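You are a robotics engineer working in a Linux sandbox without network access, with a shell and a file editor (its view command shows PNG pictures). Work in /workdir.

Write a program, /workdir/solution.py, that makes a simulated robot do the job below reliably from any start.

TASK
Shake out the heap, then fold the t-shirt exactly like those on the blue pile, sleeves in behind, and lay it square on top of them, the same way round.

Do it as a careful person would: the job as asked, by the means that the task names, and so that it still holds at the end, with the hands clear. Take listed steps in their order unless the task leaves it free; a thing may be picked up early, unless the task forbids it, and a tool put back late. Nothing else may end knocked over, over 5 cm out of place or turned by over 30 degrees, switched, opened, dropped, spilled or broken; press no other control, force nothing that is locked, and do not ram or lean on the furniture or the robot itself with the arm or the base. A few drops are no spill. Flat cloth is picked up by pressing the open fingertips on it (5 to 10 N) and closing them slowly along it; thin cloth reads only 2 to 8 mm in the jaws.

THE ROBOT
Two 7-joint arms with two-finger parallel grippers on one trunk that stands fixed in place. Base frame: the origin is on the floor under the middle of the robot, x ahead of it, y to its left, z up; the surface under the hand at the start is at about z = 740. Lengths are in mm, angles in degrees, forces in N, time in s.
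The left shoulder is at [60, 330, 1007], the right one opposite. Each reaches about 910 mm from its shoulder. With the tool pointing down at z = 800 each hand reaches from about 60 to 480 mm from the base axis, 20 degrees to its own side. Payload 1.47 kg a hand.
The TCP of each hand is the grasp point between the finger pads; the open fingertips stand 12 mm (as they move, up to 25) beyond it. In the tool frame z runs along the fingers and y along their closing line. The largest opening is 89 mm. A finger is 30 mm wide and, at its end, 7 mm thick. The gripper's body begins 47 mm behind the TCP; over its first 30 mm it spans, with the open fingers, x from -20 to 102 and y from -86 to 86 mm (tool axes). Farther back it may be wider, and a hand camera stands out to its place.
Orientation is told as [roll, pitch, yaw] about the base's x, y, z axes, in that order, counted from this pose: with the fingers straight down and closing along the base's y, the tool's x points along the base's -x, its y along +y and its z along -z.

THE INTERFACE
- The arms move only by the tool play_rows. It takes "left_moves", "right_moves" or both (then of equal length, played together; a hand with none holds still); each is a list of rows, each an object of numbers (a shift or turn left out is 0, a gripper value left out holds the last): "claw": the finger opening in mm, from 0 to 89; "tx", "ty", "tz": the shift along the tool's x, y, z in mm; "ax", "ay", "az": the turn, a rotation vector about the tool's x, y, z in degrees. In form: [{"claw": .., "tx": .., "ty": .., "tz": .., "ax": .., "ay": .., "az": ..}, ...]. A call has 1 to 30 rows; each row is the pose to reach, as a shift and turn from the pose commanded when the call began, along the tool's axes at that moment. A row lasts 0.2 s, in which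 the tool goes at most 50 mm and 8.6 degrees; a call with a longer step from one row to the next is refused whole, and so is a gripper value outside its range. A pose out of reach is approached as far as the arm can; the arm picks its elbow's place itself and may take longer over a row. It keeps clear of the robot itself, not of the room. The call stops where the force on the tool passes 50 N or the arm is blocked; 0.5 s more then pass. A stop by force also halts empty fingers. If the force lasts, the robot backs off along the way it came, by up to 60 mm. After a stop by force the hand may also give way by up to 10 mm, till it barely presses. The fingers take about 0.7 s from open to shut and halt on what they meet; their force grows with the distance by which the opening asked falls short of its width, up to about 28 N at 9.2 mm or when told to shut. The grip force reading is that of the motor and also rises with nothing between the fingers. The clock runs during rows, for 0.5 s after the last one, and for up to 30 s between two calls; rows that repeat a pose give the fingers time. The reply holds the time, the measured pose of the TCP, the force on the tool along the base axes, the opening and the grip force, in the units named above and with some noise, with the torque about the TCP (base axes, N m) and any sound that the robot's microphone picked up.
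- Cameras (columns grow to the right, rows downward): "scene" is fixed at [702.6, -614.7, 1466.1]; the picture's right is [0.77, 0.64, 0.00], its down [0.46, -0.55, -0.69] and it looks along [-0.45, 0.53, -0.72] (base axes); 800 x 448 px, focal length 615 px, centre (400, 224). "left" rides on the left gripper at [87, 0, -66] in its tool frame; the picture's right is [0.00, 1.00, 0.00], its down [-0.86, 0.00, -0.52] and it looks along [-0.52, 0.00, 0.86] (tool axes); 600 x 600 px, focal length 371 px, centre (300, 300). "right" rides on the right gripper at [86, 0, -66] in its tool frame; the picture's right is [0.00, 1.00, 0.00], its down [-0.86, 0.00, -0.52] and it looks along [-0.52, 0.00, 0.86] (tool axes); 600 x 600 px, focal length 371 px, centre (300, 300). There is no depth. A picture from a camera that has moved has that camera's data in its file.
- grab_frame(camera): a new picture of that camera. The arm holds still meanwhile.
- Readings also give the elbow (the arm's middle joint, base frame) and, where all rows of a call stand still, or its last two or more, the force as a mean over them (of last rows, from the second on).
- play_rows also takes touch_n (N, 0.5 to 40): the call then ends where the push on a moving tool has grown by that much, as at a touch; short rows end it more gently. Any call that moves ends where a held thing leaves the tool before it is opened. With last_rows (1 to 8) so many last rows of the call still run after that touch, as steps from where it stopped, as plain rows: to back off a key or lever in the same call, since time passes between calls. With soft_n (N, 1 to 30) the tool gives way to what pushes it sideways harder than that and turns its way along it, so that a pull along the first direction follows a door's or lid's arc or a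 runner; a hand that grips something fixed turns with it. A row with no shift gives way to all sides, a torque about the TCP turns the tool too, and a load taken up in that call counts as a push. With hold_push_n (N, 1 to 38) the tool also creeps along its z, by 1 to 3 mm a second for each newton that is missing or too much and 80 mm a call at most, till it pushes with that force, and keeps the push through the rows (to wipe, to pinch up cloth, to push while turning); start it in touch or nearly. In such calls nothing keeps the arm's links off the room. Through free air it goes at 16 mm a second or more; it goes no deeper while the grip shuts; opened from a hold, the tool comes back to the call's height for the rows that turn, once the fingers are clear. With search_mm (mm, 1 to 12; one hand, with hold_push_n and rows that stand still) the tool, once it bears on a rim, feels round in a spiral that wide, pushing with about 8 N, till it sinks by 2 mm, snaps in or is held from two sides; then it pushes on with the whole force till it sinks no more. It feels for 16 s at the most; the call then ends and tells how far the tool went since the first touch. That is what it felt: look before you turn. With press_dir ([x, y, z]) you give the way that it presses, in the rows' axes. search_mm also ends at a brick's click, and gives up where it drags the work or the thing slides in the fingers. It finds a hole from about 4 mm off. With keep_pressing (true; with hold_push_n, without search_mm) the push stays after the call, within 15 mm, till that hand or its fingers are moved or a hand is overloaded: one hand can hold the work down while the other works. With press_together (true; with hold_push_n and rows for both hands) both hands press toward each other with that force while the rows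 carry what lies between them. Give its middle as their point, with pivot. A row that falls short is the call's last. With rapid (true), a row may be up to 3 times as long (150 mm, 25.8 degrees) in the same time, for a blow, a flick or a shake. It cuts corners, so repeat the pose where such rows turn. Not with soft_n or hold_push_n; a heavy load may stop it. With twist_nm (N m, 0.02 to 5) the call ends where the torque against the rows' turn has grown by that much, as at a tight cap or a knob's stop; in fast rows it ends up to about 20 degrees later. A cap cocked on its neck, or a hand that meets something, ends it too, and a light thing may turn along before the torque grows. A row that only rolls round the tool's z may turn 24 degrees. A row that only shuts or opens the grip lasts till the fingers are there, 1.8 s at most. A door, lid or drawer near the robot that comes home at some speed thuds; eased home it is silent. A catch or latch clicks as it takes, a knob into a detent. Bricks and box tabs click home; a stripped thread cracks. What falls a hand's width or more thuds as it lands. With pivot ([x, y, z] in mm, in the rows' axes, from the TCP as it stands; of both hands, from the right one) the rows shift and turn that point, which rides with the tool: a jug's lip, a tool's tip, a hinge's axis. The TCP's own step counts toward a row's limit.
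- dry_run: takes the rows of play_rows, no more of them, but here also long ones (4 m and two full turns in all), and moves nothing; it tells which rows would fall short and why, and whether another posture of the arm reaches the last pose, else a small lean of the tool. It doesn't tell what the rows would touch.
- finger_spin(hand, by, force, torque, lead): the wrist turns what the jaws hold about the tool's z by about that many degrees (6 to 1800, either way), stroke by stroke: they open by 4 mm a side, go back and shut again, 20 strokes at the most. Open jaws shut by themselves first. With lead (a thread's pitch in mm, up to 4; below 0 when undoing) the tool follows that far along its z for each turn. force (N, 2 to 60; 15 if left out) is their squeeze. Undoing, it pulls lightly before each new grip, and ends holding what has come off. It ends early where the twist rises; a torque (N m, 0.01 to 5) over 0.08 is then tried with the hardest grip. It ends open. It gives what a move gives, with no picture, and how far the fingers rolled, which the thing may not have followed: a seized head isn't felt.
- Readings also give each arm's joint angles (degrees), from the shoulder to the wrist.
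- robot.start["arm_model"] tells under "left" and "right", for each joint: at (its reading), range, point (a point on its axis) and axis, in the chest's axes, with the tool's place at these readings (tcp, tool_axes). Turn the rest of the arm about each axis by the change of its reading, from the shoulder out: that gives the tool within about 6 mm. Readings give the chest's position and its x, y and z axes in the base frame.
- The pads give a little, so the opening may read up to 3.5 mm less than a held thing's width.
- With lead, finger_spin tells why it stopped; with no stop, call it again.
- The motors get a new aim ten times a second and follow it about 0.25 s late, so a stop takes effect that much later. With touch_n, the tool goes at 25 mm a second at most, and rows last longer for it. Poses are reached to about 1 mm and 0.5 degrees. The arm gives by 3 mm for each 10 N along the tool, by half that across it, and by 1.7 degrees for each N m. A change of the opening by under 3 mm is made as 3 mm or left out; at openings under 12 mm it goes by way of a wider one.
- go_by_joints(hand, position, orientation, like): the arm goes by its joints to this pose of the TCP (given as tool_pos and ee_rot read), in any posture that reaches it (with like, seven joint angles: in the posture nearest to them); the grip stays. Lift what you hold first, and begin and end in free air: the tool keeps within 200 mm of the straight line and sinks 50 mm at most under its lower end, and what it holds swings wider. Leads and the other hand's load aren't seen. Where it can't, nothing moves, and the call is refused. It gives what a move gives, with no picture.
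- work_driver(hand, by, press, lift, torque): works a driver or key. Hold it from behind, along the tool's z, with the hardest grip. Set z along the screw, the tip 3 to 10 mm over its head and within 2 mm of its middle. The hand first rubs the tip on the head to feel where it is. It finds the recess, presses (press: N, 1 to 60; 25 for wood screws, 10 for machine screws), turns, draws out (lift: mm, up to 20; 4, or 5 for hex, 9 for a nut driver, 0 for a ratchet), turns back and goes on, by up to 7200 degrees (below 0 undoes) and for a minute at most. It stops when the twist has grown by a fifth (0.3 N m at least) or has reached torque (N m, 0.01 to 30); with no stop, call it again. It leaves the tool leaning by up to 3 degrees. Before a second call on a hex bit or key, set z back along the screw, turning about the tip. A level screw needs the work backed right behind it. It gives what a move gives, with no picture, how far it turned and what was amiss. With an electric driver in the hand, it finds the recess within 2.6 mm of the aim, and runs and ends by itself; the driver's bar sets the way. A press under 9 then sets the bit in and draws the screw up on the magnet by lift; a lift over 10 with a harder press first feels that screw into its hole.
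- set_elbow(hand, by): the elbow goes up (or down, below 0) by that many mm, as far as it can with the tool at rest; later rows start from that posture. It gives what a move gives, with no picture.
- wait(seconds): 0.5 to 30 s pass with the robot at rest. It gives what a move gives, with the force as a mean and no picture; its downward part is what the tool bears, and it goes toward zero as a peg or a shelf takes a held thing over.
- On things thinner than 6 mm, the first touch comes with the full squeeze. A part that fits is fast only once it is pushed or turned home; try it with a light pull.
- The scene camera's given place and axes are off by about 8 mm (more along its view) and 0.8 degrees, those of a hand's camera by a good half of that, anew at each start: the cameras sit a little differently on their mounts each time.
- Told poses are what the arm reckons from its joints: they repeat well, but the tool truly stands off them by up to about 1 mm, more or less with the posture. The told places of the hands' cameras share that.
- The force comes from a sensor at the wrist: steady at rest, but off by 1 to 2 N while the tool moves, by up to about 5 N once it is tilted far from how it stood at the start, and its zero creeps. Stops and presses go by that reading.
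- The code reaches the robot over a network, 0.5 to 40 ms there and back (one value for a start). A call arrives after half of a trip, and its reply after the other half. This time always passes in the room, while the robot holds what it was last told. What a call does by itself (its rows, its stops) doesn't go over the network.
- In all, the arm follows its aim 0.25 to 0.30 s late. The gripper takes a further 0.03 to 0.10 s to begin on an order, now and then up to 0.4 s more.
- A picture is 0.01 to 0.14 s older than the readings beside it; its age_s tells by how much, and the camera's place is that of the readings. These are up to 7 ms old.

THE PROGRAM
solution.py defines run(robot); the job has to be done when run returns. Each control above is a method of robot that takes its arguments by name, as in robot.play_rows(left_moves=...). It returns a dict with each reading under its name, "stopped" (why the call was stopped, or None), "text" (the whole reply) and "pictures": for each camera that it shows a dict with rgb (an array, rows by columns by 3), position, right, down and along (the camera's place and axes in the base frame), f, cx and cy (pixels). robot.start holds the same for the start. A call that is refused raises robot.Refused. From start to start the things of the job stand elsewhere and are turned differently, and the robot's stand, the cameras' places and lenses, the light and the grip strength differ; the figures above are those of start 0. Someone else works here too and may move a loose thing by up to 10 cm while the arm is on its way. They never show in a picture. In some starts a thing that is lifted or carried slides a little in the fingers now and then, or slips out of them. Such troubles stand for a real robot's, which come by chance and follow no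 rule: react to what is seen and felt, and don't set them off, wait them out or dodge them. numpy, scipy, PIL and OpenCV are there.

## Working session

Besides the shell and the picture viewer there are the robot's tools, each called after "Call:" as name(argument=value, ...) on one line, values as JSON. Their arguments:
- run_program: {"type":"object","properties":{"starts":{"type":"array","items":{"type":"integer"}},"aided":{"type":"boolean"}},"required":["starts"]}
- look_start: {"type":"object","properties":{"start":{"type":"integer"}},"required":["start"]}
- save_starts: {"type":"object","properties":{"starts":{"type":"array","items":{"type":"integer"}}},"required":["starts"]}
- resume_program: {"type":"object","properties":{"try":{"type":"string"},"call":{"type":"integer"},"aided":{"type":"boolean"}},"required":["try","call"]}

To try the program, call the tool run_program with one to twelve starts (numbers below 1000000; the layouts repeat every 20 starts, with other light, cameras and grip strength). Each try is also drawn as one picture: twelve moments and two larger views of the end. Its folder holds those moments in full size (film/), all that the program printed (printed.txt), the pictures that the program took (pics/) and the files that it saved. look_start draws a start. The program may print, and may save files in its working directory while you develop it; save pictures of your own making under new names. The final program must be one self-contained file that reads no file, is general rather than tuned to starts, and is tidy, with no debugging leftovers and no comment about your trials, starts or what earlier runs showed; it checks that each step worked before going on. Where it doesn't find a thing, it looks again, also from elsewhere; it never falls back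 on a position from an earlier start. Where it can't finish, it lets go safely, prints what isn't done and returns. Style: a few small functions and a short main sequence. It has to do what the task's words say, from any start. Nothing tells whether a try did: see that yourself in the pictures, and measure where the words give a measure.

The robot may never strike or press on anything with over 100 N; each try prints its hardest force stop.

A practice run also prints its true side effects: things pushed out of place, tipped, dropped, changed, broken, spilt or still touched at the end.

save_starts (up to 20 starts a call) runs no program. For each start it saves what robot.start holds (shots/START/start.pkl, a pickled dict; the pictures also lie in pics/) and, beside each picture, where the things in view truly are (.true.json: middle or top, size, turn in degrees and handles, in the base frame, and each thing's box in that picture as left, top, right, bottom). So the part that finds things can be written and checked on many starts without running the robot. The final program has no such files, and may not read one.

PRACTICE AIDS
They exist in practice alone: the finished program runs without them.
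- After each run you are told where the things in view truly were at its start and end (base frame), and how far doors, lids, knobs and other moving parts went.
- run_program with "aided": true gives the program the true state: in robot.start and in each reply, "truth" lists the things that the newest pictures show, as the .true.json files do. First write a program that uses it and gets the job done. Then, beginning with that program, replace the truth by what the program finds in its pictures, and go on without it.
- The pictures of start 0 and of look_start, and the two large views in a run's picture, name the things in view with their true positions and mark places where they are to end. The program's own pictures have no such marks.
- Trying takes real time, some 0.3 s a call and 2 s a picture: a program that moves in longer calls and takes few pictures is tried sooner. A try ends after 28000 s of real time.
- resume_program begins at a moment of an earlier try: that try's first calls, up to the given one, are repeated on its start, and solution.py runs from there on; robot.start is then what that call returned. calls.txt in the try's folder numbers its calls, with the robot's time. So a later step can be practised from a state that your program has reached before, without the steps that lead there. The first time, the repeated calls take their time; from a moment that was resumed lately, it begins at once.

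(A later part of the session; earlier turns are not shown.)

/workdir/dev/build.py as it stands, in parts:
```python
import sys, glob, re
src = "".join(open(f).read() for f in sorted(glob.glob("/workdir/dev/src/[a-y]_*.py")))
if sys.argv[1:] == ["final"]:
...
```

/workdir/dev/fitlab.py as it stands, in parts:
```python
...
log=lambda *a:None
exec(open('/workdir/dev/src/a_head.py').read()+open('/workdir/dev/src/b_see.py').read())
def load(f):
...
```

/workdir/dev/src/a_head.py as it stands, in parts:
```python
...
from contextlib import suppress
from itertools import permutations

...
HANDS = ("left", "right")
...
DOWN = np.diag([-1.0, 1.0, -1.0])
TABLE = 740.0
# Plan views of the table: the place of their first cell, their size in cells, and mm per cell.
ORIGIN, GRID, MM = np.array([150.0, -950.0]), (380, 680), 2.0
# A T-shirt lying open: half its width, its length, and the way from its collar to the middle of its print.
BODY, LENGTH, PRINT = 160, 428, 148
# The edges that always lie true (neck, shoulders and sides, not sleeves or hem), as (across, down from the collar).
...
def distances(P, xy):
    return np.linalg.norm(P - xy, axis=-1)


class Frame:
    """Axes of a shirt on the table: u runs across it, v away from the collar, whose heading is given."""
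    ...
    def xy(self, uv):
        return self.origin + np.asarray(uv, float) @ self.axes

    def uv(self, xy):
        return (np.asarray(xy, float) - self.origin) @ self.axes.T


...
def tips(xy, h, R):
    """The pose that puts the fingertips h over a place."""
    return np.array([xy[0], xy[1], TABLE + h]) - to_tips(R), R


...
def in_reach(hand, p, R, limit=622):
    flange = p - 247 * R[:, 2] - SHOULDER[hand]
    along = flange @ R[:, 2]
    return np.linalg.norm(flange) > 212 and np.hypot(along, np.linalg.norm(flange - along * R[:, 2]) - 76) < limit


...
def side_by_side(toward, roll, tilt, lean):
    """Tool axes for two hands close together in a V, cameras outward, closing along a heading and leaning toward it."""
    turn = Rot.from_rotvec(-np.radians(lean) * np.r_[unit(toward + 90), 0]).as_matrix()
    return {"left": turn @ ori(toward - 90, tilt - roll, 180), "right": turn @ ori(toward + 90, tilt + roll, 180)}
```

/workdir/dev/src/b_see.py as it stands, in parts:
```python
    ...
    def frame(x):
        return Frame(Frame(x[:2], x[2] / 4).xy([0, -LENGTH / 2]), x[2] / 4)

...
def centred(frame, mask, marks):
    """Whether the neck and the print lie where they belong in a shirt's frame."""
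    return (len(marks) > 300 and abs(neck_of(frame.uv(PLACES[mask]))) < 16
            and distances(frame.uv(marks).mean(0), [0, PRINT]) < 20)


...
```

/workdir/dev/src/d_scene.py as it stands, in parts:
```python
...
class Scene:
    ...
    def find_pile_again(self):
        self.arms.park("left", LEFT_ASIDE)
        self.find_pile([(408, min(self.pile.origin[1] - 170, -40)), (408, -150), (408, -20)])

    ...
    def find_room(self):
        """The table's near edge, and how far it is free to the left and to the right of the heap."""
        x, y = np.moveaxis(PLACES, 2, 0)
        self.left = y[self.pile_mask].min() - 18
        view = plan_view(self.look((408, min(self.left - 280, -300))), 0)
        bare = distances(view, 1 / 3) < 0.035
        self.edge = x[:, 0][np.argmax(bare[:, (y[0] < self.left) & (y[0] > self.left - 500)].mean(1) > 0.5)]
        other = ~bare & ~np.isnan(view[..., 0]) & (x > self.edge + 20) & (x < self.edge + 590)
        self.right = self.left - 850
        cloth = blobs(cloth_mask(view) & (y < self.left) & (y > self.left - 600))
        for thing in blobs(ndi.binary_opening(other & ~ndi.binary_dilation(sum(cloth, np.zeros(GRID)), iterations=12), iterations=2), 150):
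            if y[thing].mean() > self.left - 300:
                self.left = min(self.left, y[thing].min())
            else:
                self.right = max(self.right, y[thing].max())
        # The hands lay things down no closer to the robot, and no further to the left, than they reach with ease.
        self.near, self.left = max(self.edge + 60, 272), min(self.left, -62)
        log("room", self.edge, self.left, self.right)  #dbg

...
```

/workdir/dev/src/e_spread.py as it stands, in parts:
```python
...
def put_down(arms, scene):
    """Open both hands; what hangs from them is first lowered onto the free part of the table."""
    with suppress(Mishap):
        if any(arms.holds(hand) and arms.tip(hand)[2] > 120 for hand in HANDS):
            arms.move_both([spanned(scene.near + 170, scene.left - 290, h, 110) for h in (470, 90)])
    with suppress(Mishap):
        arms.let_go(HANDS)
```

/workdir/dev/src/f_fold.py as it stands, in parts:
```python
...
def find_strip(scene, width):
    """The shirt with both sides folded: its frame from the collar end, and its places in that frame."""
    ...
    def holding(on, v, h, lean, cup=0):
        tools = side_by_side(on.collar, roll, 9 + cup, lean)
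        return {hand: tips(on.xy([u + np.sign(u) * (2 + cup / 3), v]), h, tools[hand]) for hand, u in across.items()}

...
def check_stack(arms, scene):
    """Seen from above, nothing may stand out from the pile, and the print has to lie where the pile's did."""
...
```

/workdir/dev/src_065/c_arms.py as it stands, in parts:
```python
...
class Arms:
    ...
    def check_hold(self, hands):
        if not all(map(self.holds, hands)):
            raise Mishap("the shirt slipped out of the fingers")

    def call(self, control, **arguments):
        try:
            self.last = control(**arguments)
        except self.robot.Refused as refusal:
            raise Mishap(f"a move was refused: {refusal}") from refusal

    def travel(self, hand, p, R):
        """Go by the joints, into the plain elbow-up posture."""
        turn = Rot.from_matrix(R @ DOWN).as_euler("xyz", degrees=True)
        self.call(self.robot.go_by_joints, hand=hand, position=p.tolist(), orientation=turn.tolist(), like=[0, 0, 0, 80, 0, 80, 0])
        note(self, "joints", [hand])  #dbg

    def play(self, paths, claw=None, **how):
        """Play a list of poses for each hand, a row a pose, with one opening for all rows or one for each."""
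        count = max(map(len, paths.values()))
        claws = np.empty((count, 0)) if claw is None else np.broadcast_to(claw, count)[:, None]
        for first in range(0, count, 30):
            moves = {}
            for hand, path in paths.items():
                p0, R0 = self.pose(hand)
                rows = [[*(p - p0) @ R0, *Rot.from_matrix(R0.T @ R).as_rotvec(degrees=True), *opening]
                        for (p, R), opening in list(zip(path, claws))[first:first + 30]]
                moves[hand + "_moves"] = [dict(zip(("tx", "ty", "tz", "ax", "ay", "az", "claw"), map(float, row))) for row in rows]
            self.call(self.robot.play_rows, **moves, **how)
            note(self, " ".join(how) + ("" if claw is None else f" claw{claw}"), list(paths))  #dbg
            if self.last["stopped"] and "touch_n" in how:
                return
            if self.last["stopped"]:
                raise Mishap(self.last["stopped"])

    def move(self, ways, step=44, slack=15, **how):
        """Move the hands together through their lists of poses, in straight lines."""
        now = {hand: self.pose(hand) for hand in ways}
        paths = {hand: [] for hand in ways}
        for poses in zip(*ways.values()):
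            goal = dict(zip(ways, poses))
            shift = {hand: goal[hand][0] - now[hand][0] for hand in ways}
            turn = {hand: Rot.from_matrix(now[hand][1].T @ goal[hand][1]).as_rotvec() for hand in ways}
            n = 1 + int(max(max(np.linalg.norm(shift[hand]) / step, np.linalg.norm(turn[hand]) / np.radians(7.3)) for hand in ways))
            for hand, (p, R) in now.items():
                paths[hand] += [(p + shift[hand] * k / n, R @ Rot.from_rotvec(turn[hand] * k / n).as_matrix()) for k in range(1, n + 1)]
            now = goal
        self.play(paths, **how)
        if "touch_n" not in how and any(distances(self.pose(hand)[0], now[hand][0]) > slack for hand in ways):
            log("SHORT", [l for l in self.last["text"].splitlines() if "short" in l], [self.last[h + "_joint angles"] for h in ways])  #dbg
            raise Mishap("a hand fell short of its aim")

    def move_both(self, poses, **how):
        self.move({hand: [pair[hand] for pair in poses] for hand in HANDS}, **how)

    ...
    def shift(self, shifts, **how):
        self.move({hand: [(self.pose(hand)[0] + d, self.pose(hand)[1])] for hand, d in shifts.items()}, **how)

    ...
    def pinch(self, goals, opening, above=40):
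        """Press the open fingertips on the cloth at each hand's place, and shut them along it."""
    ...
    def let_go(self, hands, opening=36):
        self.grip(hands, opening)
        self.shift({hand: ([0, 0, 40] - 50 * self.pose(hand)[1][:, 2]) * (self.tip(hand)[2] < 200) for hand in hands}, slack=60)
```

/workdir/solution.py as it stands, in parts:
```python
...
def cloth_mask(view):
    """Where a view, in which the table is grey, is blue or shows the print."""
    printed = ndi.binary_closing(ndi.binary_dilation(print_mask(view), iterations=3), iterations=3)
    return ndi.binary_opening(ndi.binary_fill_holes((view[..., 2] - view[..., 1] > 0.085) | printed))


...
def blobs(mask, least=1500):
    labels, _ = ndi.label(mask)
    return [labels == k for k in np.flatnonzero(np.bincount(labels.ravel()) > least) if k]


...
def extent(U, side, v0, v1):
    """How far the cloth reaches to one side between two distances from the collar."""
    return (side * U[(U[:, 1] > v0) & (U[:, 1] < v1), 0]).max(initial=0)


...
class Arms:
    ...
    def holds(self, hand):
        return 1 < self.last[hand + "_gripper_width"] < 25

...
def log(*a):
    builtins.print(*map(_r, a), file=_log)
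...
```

View /tmp/m.png

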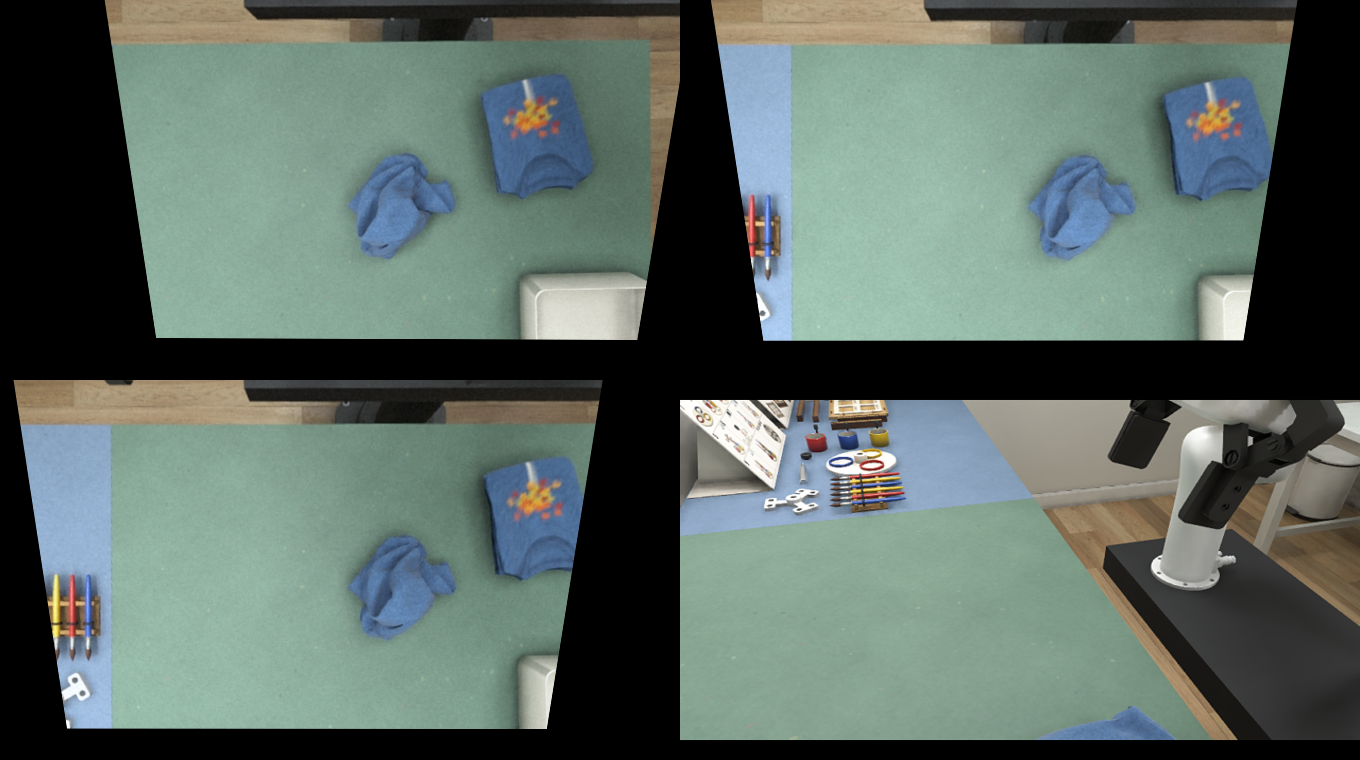

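```bash
cd /workdir; cp -r dev/src dev/src_066; python3 - <<'E'
def sub(f,a,b):
    p='/workdir/dev/src/'+f; s=open(p).read(); assert s.count(a)==1,(f,a,s.count(a)); open(p,'w').write(s.replace(a,b))
sub('a_head.py','160, 428, 148','160, 428, 144')
sub('b_see.py','and distances(frame.uv(marks).mean(0), [0, PRINT]) < 20)','and (abs(frame.uv(marks).mean(0) - [0, PRINT]) < [17, 10]).all())')
sub('e_spread.py','if any(arms.holds(hand) and','if scene and any(arms.holds(hand) and')
E
python3 dev/build.py final; python3 -m pyflakes solution.py 2>&1 | head; awk '{ if (length($0)>130) print FILENAME": "FNR": "length($0) }' solution.py; sed -n '/folding and stacking/,$p' solution.py; grep -n "trouble\|log(\|note(\|keep(\|snap(\|_S\b" solution.py
```

```text
743 lines
python3.13: No module named pyflakes
solution.py: 279: 131
solution.py: 291: 131
solution.py: 306: 132
solution.py: 308: 136
solution.py: 445: 139
solution.py: 690: 133
solution.py: 693: 136
solution.py: 712: 143
# ---------------------------------------------------------------- folding and stacking

def fold_behind(arms, scene, guess, side):
    """Pinch up both ends of the fold line on the left (-1) or right (1), and lay them down outward.

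    That side and its sleeve hang from the line and so come to lie behind. Returns the shirt's frame.
    """
    mask, marks = scene.shirt(scene.left - guess.origin[1])
    width = scene.size[0]
    frame, misfit = fit_outline(mask, guess, -np.inf if side < 0 else -60)
    U = frame.uv(PLACES[mask])
    if misfit > 13 or not centred(frame, mask, marks) or abs(extent(U, side, 240, 300) - BODY) > 25:
        raise Mishap("the shirt does not lie straight for folding")
    # The second fold makes up for most of what the first one is off.
    half = width / 2 + (side > 0) * 0.7 * np.clip(width / 2 - 4 - extent(U, -1, 200, 270), -10, 10)
    hem, shoulder = side * (half - 10), neck_of(U) + side * (half - (20 if side < 0 else 16))
    ends = {"left": np.array([hem, ends_at(U, hem)[1] - 12]), "right": np.array([shoulder, ends_at(U, shoulder)[0] + 15])}
    R = {hand: pinch_aim(hand, frame.xy(ends[hand]), frame.collar, tilt) for hand, tilt in zip(HANDS, (0, 20))}
    # The first fold draws the shirt to the left, where the left hand reaches the second one.
    pull = max(min(scene.left - 25, -110) - frame.xy([-width / 2, LENGTH / 2])[1], 30) if side < 0 else -5

    def line(out, h):
        return {hand: tips(frame.xy(ends[hand] + [side * out, 0]), h, R[hand]) for hand in HANDS}

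    arms.travel("right", *line(0, 220)["right"])
    arms.travel("left", *tips((300, -100), 220, R["left"]))
    arms.pinch({hand: (frame.xy(ends[hand]), R[hand]) for hand in HANDS}, 32)
    height = 150 if side < 0 else 115
    inward = pull - (height - 18)
    arms.move_both([line(0.15 * inward, 50)], step=20)
    arms.shift({hand: np.r_[unit(frame.collar), 0] * way for hand, way in zip(HANDS, (-12, 33))}, touch_n=2)  # till taut
    for hand in HANDS:
        ends[hand][1] = frame.uv(arms.tip(hand)[:2])[1]
    arms.move_both([line(0.35 * inward, 0.6 * height), line(inward, height), line(pull, 18)], step=20)
    arms.check_hold(HANDS)
    arms.grip(HANDS, 22)
    arms.move_both([line(pull + 10, 28), line(pull + 15, 90)], step=20)
    return Frame(frame.xy([side * pull, 0]), frame.collar)


def find_strip(scene, width):
    """The shirt with both sides folded: its frame from the collar end, and its places in that frame."""
    mask, marks = scene.shirt(130, 8)
    frame, size = box_of(mask, 0)
    frame = Frame(frame.xy([0, -size[1] / 2]), frame.collar)
    U = frame.uv(PLACES[mask])
    if abs(size[0] - width + 3) > 22 or abs(size[1] - LENGTH) > 35 or not centred(frame, mask, marks):
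        raise Mishap("the sides did not fold evenly to the width of those on the pile")
    return frame, U


def stack(arms, scene):
    """Lift the shirt across its middle, so that the lower half hangs behind, and lay it on the pile."""
    scene.find_pile_again()
    top, (width, length) = scene.top - 3, scene.size
    pile = Frame(scene.pile.xy([-4, -3]), scene.pile.collar + 2)  # the hanging collar trails to the right of the hands
    frame, U = find_strip(scene, width)
    fold, stop = length + 7, length / 2 - 16
    # Upright fingers well inside the edges take the folded sides along, and keep them shut while the shirt hangs.
    across = {hand: side * max(extent(U, side, fold - 20, fold + 20) - 32, 50) for hand, side in zip(HANDS, (-1, 1))}
    roll = np.clip((pile.origin[1] - 30) / 7, -5, 8)

    def holding(on, v, h, lean, cup=0):
        tools = side_by_side(on.collar, roll, 9 + cup, lean)
        return {hand: tips(on.xy([u + np.sign(u) * (2 + cup / 3), v]), h, tools[hand]) for hand, u in across.items()}

    lean = next((lean for lean in range(22, -10, -4)
                 if all(in_reach(hand, *pose) for hand, pose in holding(pile, stop + 30, top + 28, lean).items())), -10)
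    tools = side_by_side(frame.collar, roll, 9, 0)
    arms.pinch({hand: (frame.xy([u, fold]), tools[hand]) for hand, u in across.items()}, 54)
    hang, cup, rise = top + fold - 15, 8, max(fold - 40, frame.origin[0] - 500)
    arms.move_both([holding(frame, fold - 5, 50, 0), holding(frame, fold - 15, 100, 0, cup),
                    holding(frame, rise, hang + 40, 0, cup), holding(pile, stop - fold, hang + 40, max(lean - 10, 0), cup)], step=22)
    arms.check_hold(HANDS)
    try:
        arms.move_both([holding(pile, stop - fold, hang + 5, max(lean - 10, 0), cup), holding(pile, stop - 90, top + 89, lean / 2, cup),
                        holding(pile, stop - 30, top + 29, lean), holding(pile, stop, top + 22, lean)], step=20)
        # The far fingers stay against the fold while the hands open, and tip it over.
        away = [holding(pile, stop + dv, top + 22 + dv / 4, lean) for dv in (0, 0, 8, 18, 30, 38)]
        arms.play({hand: [pair[hand] for pair in away] for hand in HANDS}, [20, 25, 35, 45, 50, 50])
        arms.move_both([holding(pile, stop + 25, top + 110, lean / 2), holding(pile, 0, top + 190, 0, 10)], slack=100)
    except Mishap:  # the check that follows tells whether the shirt lies well all the same
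        arms.let_go(HANDS, 50)


def check_stack(arms, scene):
    """Seen from above, nothing may stand out from the pile, and the print has to lie where the pile's did."""
    arms.park("left", LEFT_ASIDE)
    pic = scene.look((scene.pile.origin[0] - 20, min(scene.pile.origin[1], 80)), 420, ori(0, 20))
    view = plan_view(pic, scene.top + 15)
    whole = max(blobs(cloth_mask(view)), key=lambda patch: np.sum(patch & scene.pile_mask), default=scene.pile_mask)
    U = scene.pile.uv(PLACES[whole])
    beyond = (abs(U) - scene.size / 2).max(0)
    printed = scene.pile.uv(PLACES[print_mask(plan_view(pic, scene.top + 30)) & whole])
    if (beyond > [15, 18]).any() or len(printed) < 0.7 * len(scene.printed) or (abs(printed.mean(0) - scene.printed.mean(0)) > [16, 34]).any():
        raise Askew("the shirt does not lie square on the pile")


def with_retries(step, *args):
    """Do a step, looking anew and trying again while the fingers miss the cloth."""
    for _ in range(2):
        with suppress(Missed):
            return step(*args)
    return step(*args)


def fold_and_stack(arms, scene):
    frame = shake_out(arms, scene)
    for side in (-1, 1):
        frame = with_retries(fold_behind, arms, scene, frame, side)
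    with_retries(stack, arms, scene)
    check_stack(arms, scene)


def run(robot):
    arms, scene = Arms(robot), None
    for tries_left in reversed(range(ATTEMPTS)):
        try:
            scene = scene or Scene(arms)
            return fold_and_stack(arms, scene)
        except Mishap:
            print("Starting over:" if tries_left else "Not done:", trouble)
            with suppress(Mishap):
                if tries_left and isinstance(trouble, Askew):
                    with_retries(string_out, arms, scene, scene.pile.xy([0, 50]), 0, scene.top + 70)
            put_down(arms, scene)
605:            done = done + ["miss"] if isinstance(trouble, Missed) and len(done) > 1 and "miss" not in done else []
739:            print("Starting over:" if tries_left else "Not done:", trouble)
741:                if tries_left and isinstance(trouble, Askew):
```

```bash
cd /workdir; python3 - <<'E'
import re
p='/workdir/dev/build.py'; s=open(p).read(); s=''.join(l for l in s.splitlines(True) if 're.sub' not in l); open(p,'w').write(s)
def sub(f,a,b):
    p='/workdir/dev/src/'+f; s=open(p).read(); assert s.count(a)==1,(f,a,s.count(a)); open(p,'w').write(s.replace(a,b))
p='/workdir/dev/src/f_fold.py'; s=open(p).read()
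a=s.index('def stack('); b=s.index('def check_stack(')
s=s[:a]+'''def holding(across, roll, frame, v, h, lean, cupped=False):
    """Poses for both hands on a line across a frame; cupped, they tilt further and bend the shirt's sides back."""
    tools = side_by_side(frame.collar, roll, 17 if cupped else 9, lean)
    return {hand: tips(frame.xy([u + np.sign(u) * (4.7 if cupped else 2), v]), h, tools[hand]) for hand, u in across.items()}


def lay_down(arms, at, top, fold, stop, lean):
    """Lower the hanging shirt collar first, draw its fold toward the robot as far as stop, and let go."""
    arms.move_both([at(stop - fold, top + fold - 10, max(lean - 10, 0), True), at(stop - 90, top + 89, lean / 2, True),
                    at(stop - 30, top + 29, lean), at(stop, top + 22, lean)], step=20)
    # The far fingers stay against the fold while the hands open, and tip it over.
    away = [at(stop + dv, top + 22 + dv / 4, lean) for dv in (0, 0, 8, 18, 30, 38)]
    arms.play({hand: [pair[hand] for pair in away] for hand in HANDS}, [20, 25, 35, 45, 50, 50])
    arms.move_both([at(stop + 25, top + 110, lean / 2), at(0, top + 190, 0, True)], slack=100)


def stack(arms, scene):
    """Lift the shirt across its middle, so that the lower half hangs behind, and lay it on the pile."""
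    scene.find_pile_again()
    top, (width, length) = scene.top - 3, scene.size
    pile = Frame(scene.pile.xy([-4, -3]), scene.pile.collar + 2)  # the hanging collar trails to the right of the hands
    frame, U = find_strip(scene, width)
    fold, stop, roll = length + 7, length / 2 - 16, np.clip((pile.origin[1] - 30) / 7, -5, 8)
    # Upright fingers well inside the edges take the folded sides along, and keep them shut while the shirt hangs.
    across = {hand: side * max(extent(U, side, fold - 20, fold + 20) - 32, 50) for hand, side in zip(HANDS, (-1, 1))}
    on_shirt, on_pile = (partial(holding, across, roll, place) for place in (frame, pile))
    lean = next((lean for lean in range(22, -10, -4)
                 if all(in_reach(hand, *pose) for hand, pose in on_pile(stop + 30, top + 28, lean).items())), -10)
    tools = side_by_side(frame.collar, roll, 9, 0)
    arms.pinch({hand: (frame.xy([u, fold]), tools[hand]) for hand, u in across.items()}, 54)
    high, rise = top + fold + 25, max(fold - 40, frame.origin[0] - 500)
    arms.move_both([on_shirt(fold - 5, 50, 0), on_shirt(fold - 15, 100, 0, True), on_shirt(rise, high, 0, True),
                    on_pile(stop - fold, high, max(lean - 10, 0), True)], step=22)
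    arms.check_hold(HANDS)
    log("lean", lean, roll, across)  #dbg
    try:
        lay_down(arms, on_pile, top, fold, stop, lean)
    except Mishap:  # the check that follows tells whether the shirt lies well all the same
        log("LANDING MISHAP")  #dbg
        arms.let_go(HANDS, 50)


'''+s[b:]
open(p,'w').write(s)
sub('f_fold.py','''    if (beyond > [15, 18]).any() or len(printed) < 0.7 * len(scene.printed) or (abs(printed.mean(0) - scene.printed.mean(0)) > [16, 34]).any():
''','''    if ((beyond > [15, 18]).any() or len(printed) < 0.7 * len(scene.printed)
            or (abs(printed.mean(0) - scene.printed.mean(0)) > [16, 34]).any()):
''')
sub('f_fold.py','''                if tries_left and isinstance(trouble, Askew):
''','''                if tries_left and isinstance(trouble, Askew):  # take it off the pile again
''')
sub('a_head.py','from itertools import','from functools import partial\nfrom itertools import')
sub('c_arms.py','''        self.call(self.robot.go_by_joints, hand=hand, position=p.tolist(), orientation=turn.tolist(), like=[0, 0, 0, 80, 0, 80, 0])
''','''        self.call(self.robot.go_by_joints, hand=hand, position=p.tolist(), orientation=turn.tolist(), like=ELBOW_UP)
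''')
sub('c_arms.py','''[dict(zip(("tx", "ty", "tz", "ax", "ay", "az", "claw"), map(float, row))) for row in rows]''','''[dict(zip(ROW_KEYS, map(float, row))) for row in rows]''')
sub('a_head.py','TABLE = 740.0\n','ELBOW_UP = [0, 0, 0, 80, 0, 80, 0]\nROW_KEYS = ("tx", "ty", "tz", "ax", "ay", "az", "claw")\nTABLE = 740.0\n')
sub('c_arms.py','''            n = 1 + int(max(max(np.linalg.norm(shift[hand]) / step, np.linalg.norm(turn[hand]) / np.radians(7.3)) for hand in ways))
            for hand, (p, R) in now.items():
                paths[hand] += [(p + shift[hand] * k / n, R @ Rot.from_rotvec(turn[hand] * k / n).as_matrix()) for k in range(1, n + 1)]
''','''            n = 1 + int(max(distances([*shift.values()], 0).max() / step, np.degrees(distances([*turn.values()], 0)).max() / 7.3))
            for hand, (p, R) in now.items():
                paths[hand] += [(p + shift[hand] * k / n, R @ Rot.from_rotvec(turn[hand] * k / n).as_matrix())
                                for k in range(1, n + 1)]
''')
sub('a_head.py','np.linalg.norm(P - xy, axis=-1)','np.linalg.norm(np.subtract(P, xy), axis=-1)')
sub('d_scene.py','''        cloth = blobs(cloth_mask(view) & (y < self.left) & (y > self.left - 600))
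        for thing in blobs(ndi.binary_opening(other & ~ndi.binary_dilation(sum(cloth, np.zeros(GRID)), iterations=12), iterations=2), 150):
''','''        cloth = sum(blobs(cloth_mask(view) & (y < self.left) & (y > self.left - 600)), np.zeros(GRID))
        for thing in blobs(ndi.binary_opening(other & ~ndi.binary_dilation(cloth, iterations=12), iterations=2), 150):
''')
E
python3 dev/build.py final; awk '{ if (length($0)>126) print FNR": "length($0) }' solution.py; cat solution.py | sed -n '1,30p;255,500p'; python3 - <<'E'
import ast,builtins,sys
src=open('/workdir/solution.py').read(); t=ast.parse(src)
names={n.id for n in ast.walk(t) if isinstance(n,ast.Name) and isinstance(n.ctx,ast.Load)}
defs={n.id for n in ast.walk(t) if isinstance(n,ast.Name) and isinstance(n.ctx,ast.Store)}|{n.name for n in ast.walk(t) if isinstance(n,(ast.FunctionDef,ast.ClassDef))}|{a.arg for a in ast.walk(t) if isinstance(a,ast.arg)}|{(a.asname or a.name) for a in ast.walk(t) if isinstance(a,ast.alias)}|{h.name for h in ast.walk(t) if isinstance(h,ast.ExceptHandler)}
attrs={n.attr for n in ast.walk(t) if isinstance(n,ast.Attribute)}
print('undefined',names-defs-set(dir(builtins))); print('unused',defs-names-attrs)
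E
```

```text
754 lines
27: 129
309: 130
356: 128
"""Shake out a heaped T-shirt, fold it like those on the pile and lay it on top of them.

Places on the table are (x, y) in the base frame; heights (h) are those of the fingertips over the table.
"""
from contextlib import suppress
from functools import partial
from itertools import permutations

import cv2
import numpy as np
from scipy import ndimage as ndi
from scipy.optimize import least_squares, minimize
from scipy.spatial.transform import Rotation as Rot

HANDS = ("left", "right")
SHOULDER = {"left": np.array([60.0, 330.0, 1007.0]), "right": np.array([60.0, -330.0, 1007.0])}
DOWN = np.diag([-1.0, 1.0, -1.0])
ELBOW_UP = [0, 0, 0, 80, 0, 80, 0]
ROW_KEYS = ("tx", "ty", "tz", "ax", "ay", "az", "claw")
TABLE = 740.0
# Plan views of the table: the place of their first cell, their size in cells, and mm per cell.
ORIGIN, GRID, MM = np.array([150.0, -950.0]), (380, 680), 2.0
# A T-shirt lying open: half its width, its length, and the way from its collar to the middle of its print.
BODY, LENGTH, PRINT = 160, 428, 144
# The edges that always lie true (neck, shoulders and sides, not sleeves or hem), as (across, down from the collar).
EDGES = [((0, 12), (54, 0)), ((54, 0), (136, 45)), ((BODY, 200), (BODY, LENGTH - 35))]
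OUTLINE = np.vstack([np.linspace(a, b, int(np.hypot(*np.subtract(a, b)) / 8)) * [side, 1] for a, b in EDGES for side in (1, -1)])
ATTEMPTS, SHAKES = 5, 32


    def __init__(self, robot):
        self.robot, self.last = robot, robot.start

    def pose(self, hand):
        turn = Rot.from_euler("xyz", self.last[hand + "_ee_rot"], degrees=True).as_matrix()
        return np.array(self.last[hand + "_tool_pos"], float), turn @ DOWN

    def tip(self, hand):
        p, R = self.pose(hand)
        return p + to_tips(R) - [0, 0, TABLE]

    def holds(self, hand):
        return 1 < self.last[hand + "_gripper_width"] < 25

    def check_hold(self, hands):
        if not all(map(self.holds, hands)):
            raise Mishap("the shirt slipped out of the fingers")

    def call(self, control, **arguments):
        try:
            self.last = control(**arguments)
        except self.robot.Refused as refusal:
            raise Mishap(f"a move was refused: {refusal}") from refusal

    def travel(self, hand, p, R):
        """Go by the joints, into the plain elbow-up posture."""
        turn = Rot.from_matrix(R @ DOWN).as_euler("xyz", degrees=True)
        self.call(self.robot.go_by_joints, hand=hand, position=p.tolist(), orientation=turn.tolist(), like=ELBOW_UP)

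    def play(self, paths, claw=None, **how):
        """Play a list of poses for each hand, a row a pose, with one opening for all rows or one for each."""
        count = max(map(len, paths.values()))
        claws = np.empty((count, 0)) if claw is None else np.broadcast_to(claw, count)[:, None]
        for first in range(0, count, 30):
            moves = {}
            for hand, path in paths.items():
                p0, R0 = self.pose(hand)
                rows = [[*(p - p0) @ R0, *Rot.from_matrix(R0.T @ R).as_rotvec(degrees=True), *opening]
                        for (p, R), opening in list(zip(path, claws))[first:first + 30]]
                moves[hand + "_moves"] = [dict(zip(ROW_KEYS, map(float, row))) for row in rows]
            self.call(self.robot.play_rows, **moves, **how)
            if self.last["stopped"] and "touch_n" in how:
                return
            if self.last["stopped"]:
                raise Mishap(self.last["stopped"])

    def move(self, ways, step=44, slack=15, **how):
        """Move the hands together through their lists of poses, in straight lines."""
        now = {hand: self.pose(hand) for hand in ways}
        paths = {hand: [] for hand in ways}
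        for poses in zip(*ways.values()):
            goal = dict(zip(ways, poses))
            shift = {hand: goal[hand][0] - now[hand][0] for hand in ways}
            turn = {hand: Rot.from_matrix(now[hand][1].T @ goal[hand][1]).as_rotvec() for hand in ways}
            n = 1 + int(max(distances([*shift.values()], 0).max() / step, np.degrees(distances([*turn.values()], 0)).max() / 7.3))
            for hand, (p, R) in now.items():
                paths[hand] += [(p + shift[hand] * k / n, R @ Rot.from_rotvec(turn[hand] * k / n).as_matrix())
                                for k in range(1, n + 1)]
            now = goal
        self.play(paths, **how)
        if "touch_n" not in how and any(distances(self.pose(hand)[0], now[hand][0]) > slack for hand in ways):
            raise Mishap("a hand fell short of its aim")

    def move_both(self, poses, **how):
        self.move({hand: [pair[hand] for pair in poses] for hand in HANDS}, **how)

    def park(self, hand, pose):
        """Go to a pose in free air with open fingers, and there untwist the arm if its posture has drifted."""
        self.move({hand: [pose]}, slack=60, claw=89)
        if abs(self.last[hand + "_joint angles"][2]) > 80:
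            self.travel(hand, *pose)

    def shift(self, shifts, **how):
        self.move({hand: [(self.pose(hand)[0] + d, self.pose(hand)[1])] for hand, d in shifts.items()}, **how)

    def grip(self, hands, claw, **how):
        self.play({hand: [self.pose(hand)] for hand in hands}, claw, **how)

    def pinch(self, goals, opening, above=40):
        """Press the open fingertips on the cloth at each hand's place, and shut them along it."""
        for hand, (xy, R) in reversed(goals.items()):
            h = above + 40 if in_reach(hand, *tips(xy, above + 40, R), 635) else above
            self.move({hand: [tips(xy, h, R)]}, claw=opening)
        self.move({hand: [tips(xy, above, R)] for hand, (xy, R) in goals.items()})
        for hand, (xy, R) in goals.items():
            self.move({hand: [tips(xy, -15, R)]}, touch_n=3)
            claws = [*range(opening - 14, 15, -14), 0]
            self.play({hand: [self.pose(hand)] * len(claws)}, claws, hold_push_n=7, press_dir=(-R[2]).tolist())
        if any(self.last[hand + "_grasp_force"] < 15 for hand in goals):
            self.grip(goals, 0)
        if not all(map(self.holds, goals)):
            self.let_go(goals)
            raise Missed("the fingers did not get hold of the shirt")

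    def shake(self, hands, times, drop=120):
        poses = {hand: self.pose(hand) for hand in hands}
        self.play({hand: ([(p - [0, 0, drop], R)] * 2 + [(p, R)] * 2) * times for hand, (p, R) in poses.items()}, rapid=True)
        self.check_hold(hands)

    def let_go(self, hands, opening=36):
        self.grip(hands, opening)
        self.shift({hand: ([0, 0, 40] - 50 * self.pose(hand)[1][:, 2]) * (self.tip(hand)[2] < 200) for hand in hands}, slack=60)


# ---------------------------------------------------------------- the table and what is on it

LEFT_ASIDE = tips((300, 520), 340, ori(30, 10))


class Scene:
    """Finds the pile, the free part of the table and the shirt with the right hand's camera."""

    def __init__(self, arms):
        self.arms, self.error, self.colour, self.top = arms, np.zeros(6), None, 40.0
        arms.travel("left", *LEFT_ASIDE)
        arms.travel("right", *tips((408, -150), 565, ori(0, 20)))
        self.find_pile([(408, -150), (408, -20), (408, -350)])
        self.feel_top()
        self.calibrate()
        self.find_pile_again()
        self.find_room()

    def look(self, xy, h=565, R=ori(0, 20)):
        """A picture from over a place, with its colours so balanced that the table is grey."""
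        self.arms.park("right", tips(xy, h, R))
        pic = corrected(self.arms.robot.grab_frame(camera="right")["pictures"]["right"], self.error)
        if self.colour is None:
            self.colour = 3 * np.nanmedian(plan_view(pic)[60:280], axis=(0, 1))
        return dict(pic, rgb=pic["rgb"] / self.colour)

    def find_pile(self, viewpoints):
        """The pile is the squarest blue patch of a folded shirt's size that has a print on top."""
        for xy in viewpoints:
            pic = self.look(xy)
            top, foot = plan_view(pic, self.top), plan_view(pic, 0)
            best = 0.72
            for patch in blobs(cloth_mask(top) & cloth_mask(foot)):
                printed = PLACES[patch & print_mask(top)]
                if len(printed) > 300 and not np.isnan(top[ndi.binary_dilation(patch, iterations=3)]).any():
                    frame, size = box_of(patch, heading(PLACES[patch].mean(0) - printed.mean(0)))
                    fill = patch.sum() * MM ** 2 / size.prod()
                    if fill > best and 150 < size.min() and size.max() < 300:
                        best, self.pile, self.size, self.pile_mask = fill, frame, size + 10, patch
                        self.printed = frame.uv(printed)
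            if best > 0.72:
                return
        raise Mishap("the pile was not found")

    def find_pile_again(self):
        self.arms.park("left", LEFT_ASIDE)
        self.find_pile([(408, min(self.pile.origin[1] - 170, -40)), (408, -150), (408, -20)])

    def feel_top(self):
        """Find the pile's height by a light touch on its middle."""
        above, near, inside = (tips(self.pile.origin, h, ori(0, 10)) for h in (240, 100, 5))
        self.arms.move({"left": [above, near]}, claw=0)
        self.arms.move({"left": [inside]}, touch_n=2)
        self.top = self.arms.tip("left")[2]
        self.arms.move({"left": [above]})
        self.arms.park("left", LEFT_ASIDE)
        if not 15 < self.top < 90:
            raise Mishap("the pile was not felt where it was seen")

    def calibrate(self):
        """Find how the camera sits on its mount from several views of the pile's print."""
        middle, views = self.pile.origin, []
        near = np.array([middle[0] - 20, min(middle[1], 80)])
        for face, tilt, h, dy in ((-40, 25, 300, 0), (40, 25, 300, 0), (120, 25, 300, -50), (40, 10, 450, -100)):
            pic = self.look(near + [0, dy], h, ori(face, tilt))
            printed = PLACES[print_mask(plan_view(pic, self.top)) & (distances(PLACES, middle) < 115)]
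            if len(printed) > 300:
                views.append((pic, project(pic, np.r_[printed.mean(0), TABLE + self.top]), len(printed)))
        whole = 0.85 * max((area for _, _, area in views), default=0)
        views = [(pic, pixel) for pic, pixel, area in views if area > whole]

        def misfit(x):
            errors = [(project(corrected(pic, x), np.r_[x[6:], TABLE + self.top]) - pixel) / 0.4 for pic, pixel in views]
            return np.r_[np.ravel(errors), x[:3] / 0.5, x[3:6] / 5]

        if len(views) >= 3:
            fit = least_squares(misfit, np.r_[np.zeros(6), middle])
            if fit.cost < 25:
                self.error = fit.x[:6]

    def find_room(self):
        """The table's near edge, and how far it is free to the left and to the right of the heap."""
        x, y = np.moveaxis(PLACES, 2, 0)
        self.left = y[self.pile_mask].min() - 18
        view = plan_view(self.look((408, min(self.left - 280, -300))), 0)
        bare = distances(view, 1 / 3) < 0.035
        self.edge = x[:, 0][np.argmax(bare[:, (y[0] < self.left) & (y[0] > self.left - 500)].mean(1) > 0.5)]
        other = ~bare & ~np.isnan(view[..., 0]) & (x > self.edge + 20) & (x < self.edge + 590)
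        self.right = self.left - 850
        cloth = sum(blobs(cloth_mask(view) & (y < self.left) & (y > self.left - 600)), np.zeros(GRID))
        for thing in blobs(ndi.binary_opening(other & ~ndi.binary_dilation(cloth, iterations=12), iterations=2), 150):
            if y[thing].mean() > self.left - 300:
                self.left = min(self.left, y[thing].min())
            else:
                self.right = max(self.right, y[thing].max())
        # The hands lay things down no closer to the robot, and no further to the left, than they reach with ease.
        self.near, self.left = max(self.edge + 60, 272), min(self.left, -62)

    def shirt(self, aside=270, h=6):
        """The patch that the shirt covers on the level h, and the places where its print shows."""
        self.arms.park("left", tips((380, self.left + 330), 340, ori(-15, 10)))
        room = (PLACES[..., 0] > self.edge - 20) & (PLACES[..., 1] > self.right + 10)
        for dy in (aside, 150, 450):
            view = plan_view(self.look((self.near + 128, min(self.left - dy, -140))), h)
            patches = sorted(blobs(cloth_mask(view) & room), key=lambda patch: np.sum(patch & ~self.pile_mask))
            for patch in patches[:-1]:
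                if (patch & self.pile_mask).any():
                    self.pile_mask, self.left = patch, min(self.left, PLACES[patch][:, 1].min())
            rest = blobs(patches[-1] & ~ndi.binary_dilation(self.pile_mask, iterations=5)) if patches else []
            if rest:
                mask = max(rest, key=np.sum)
                return mask, marks_on(mask, view)
        raise Mishap("the shirt was not found")

    def free(self, P):
        """Those of the places at which the fingers have room."""
        room = (P[:, 0] > self.edge + 12) & (P[:, 1] < self.left - 20)
        return P[room] if room.sum() > 500 else P


# ---------------------------------------------------------------- shaking out

def string_out(arms, scene, xy, points_to, above):
    """Hang the shirt up by one tip, shake it and draw it out along the table; returns where that tip ends."""
    out = outward("right", xy)
    face = out + wrap(points_to - out, 180)
    arms.pinch({"right": (xy, pinch_aim("right", xy, face))}, 50, above)
    x, y = scene.near + 170, min(scene.left - 70, -130)
    start = max(y - 490, scene.right + 130)
    arms.move({"right": [aim("right", xy, 4 * above + 70, face), aim("right", np.array([x, y - 280]), 560, -30)]})
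    arms.shake(["right"], 2)
    arms.move({"right": [aim("right", np.array([x, y]), h, -30) for y, h in ((start, 540), (y - 330, 340), (y, 30))]})
    arms.let_go(["right"])
    return np.array([[x, y]])


def spanned(x, y, h, half, face=-90):
    """Poses for both hands on a line across the table: at x, or as near to it as they reach."""
    for nearer in range(0, 200, 20):
        with suppress(Mishap):
            return {hand: aim(hand, np.array([x - nearer, y + side * half]), h, face) for hand, side in zip(HANDS, (1, -1))}
    raise Mishap("the free part of the table is out of reach")
undefined set()
unused {None, '__init__', 'run', '_'}
```

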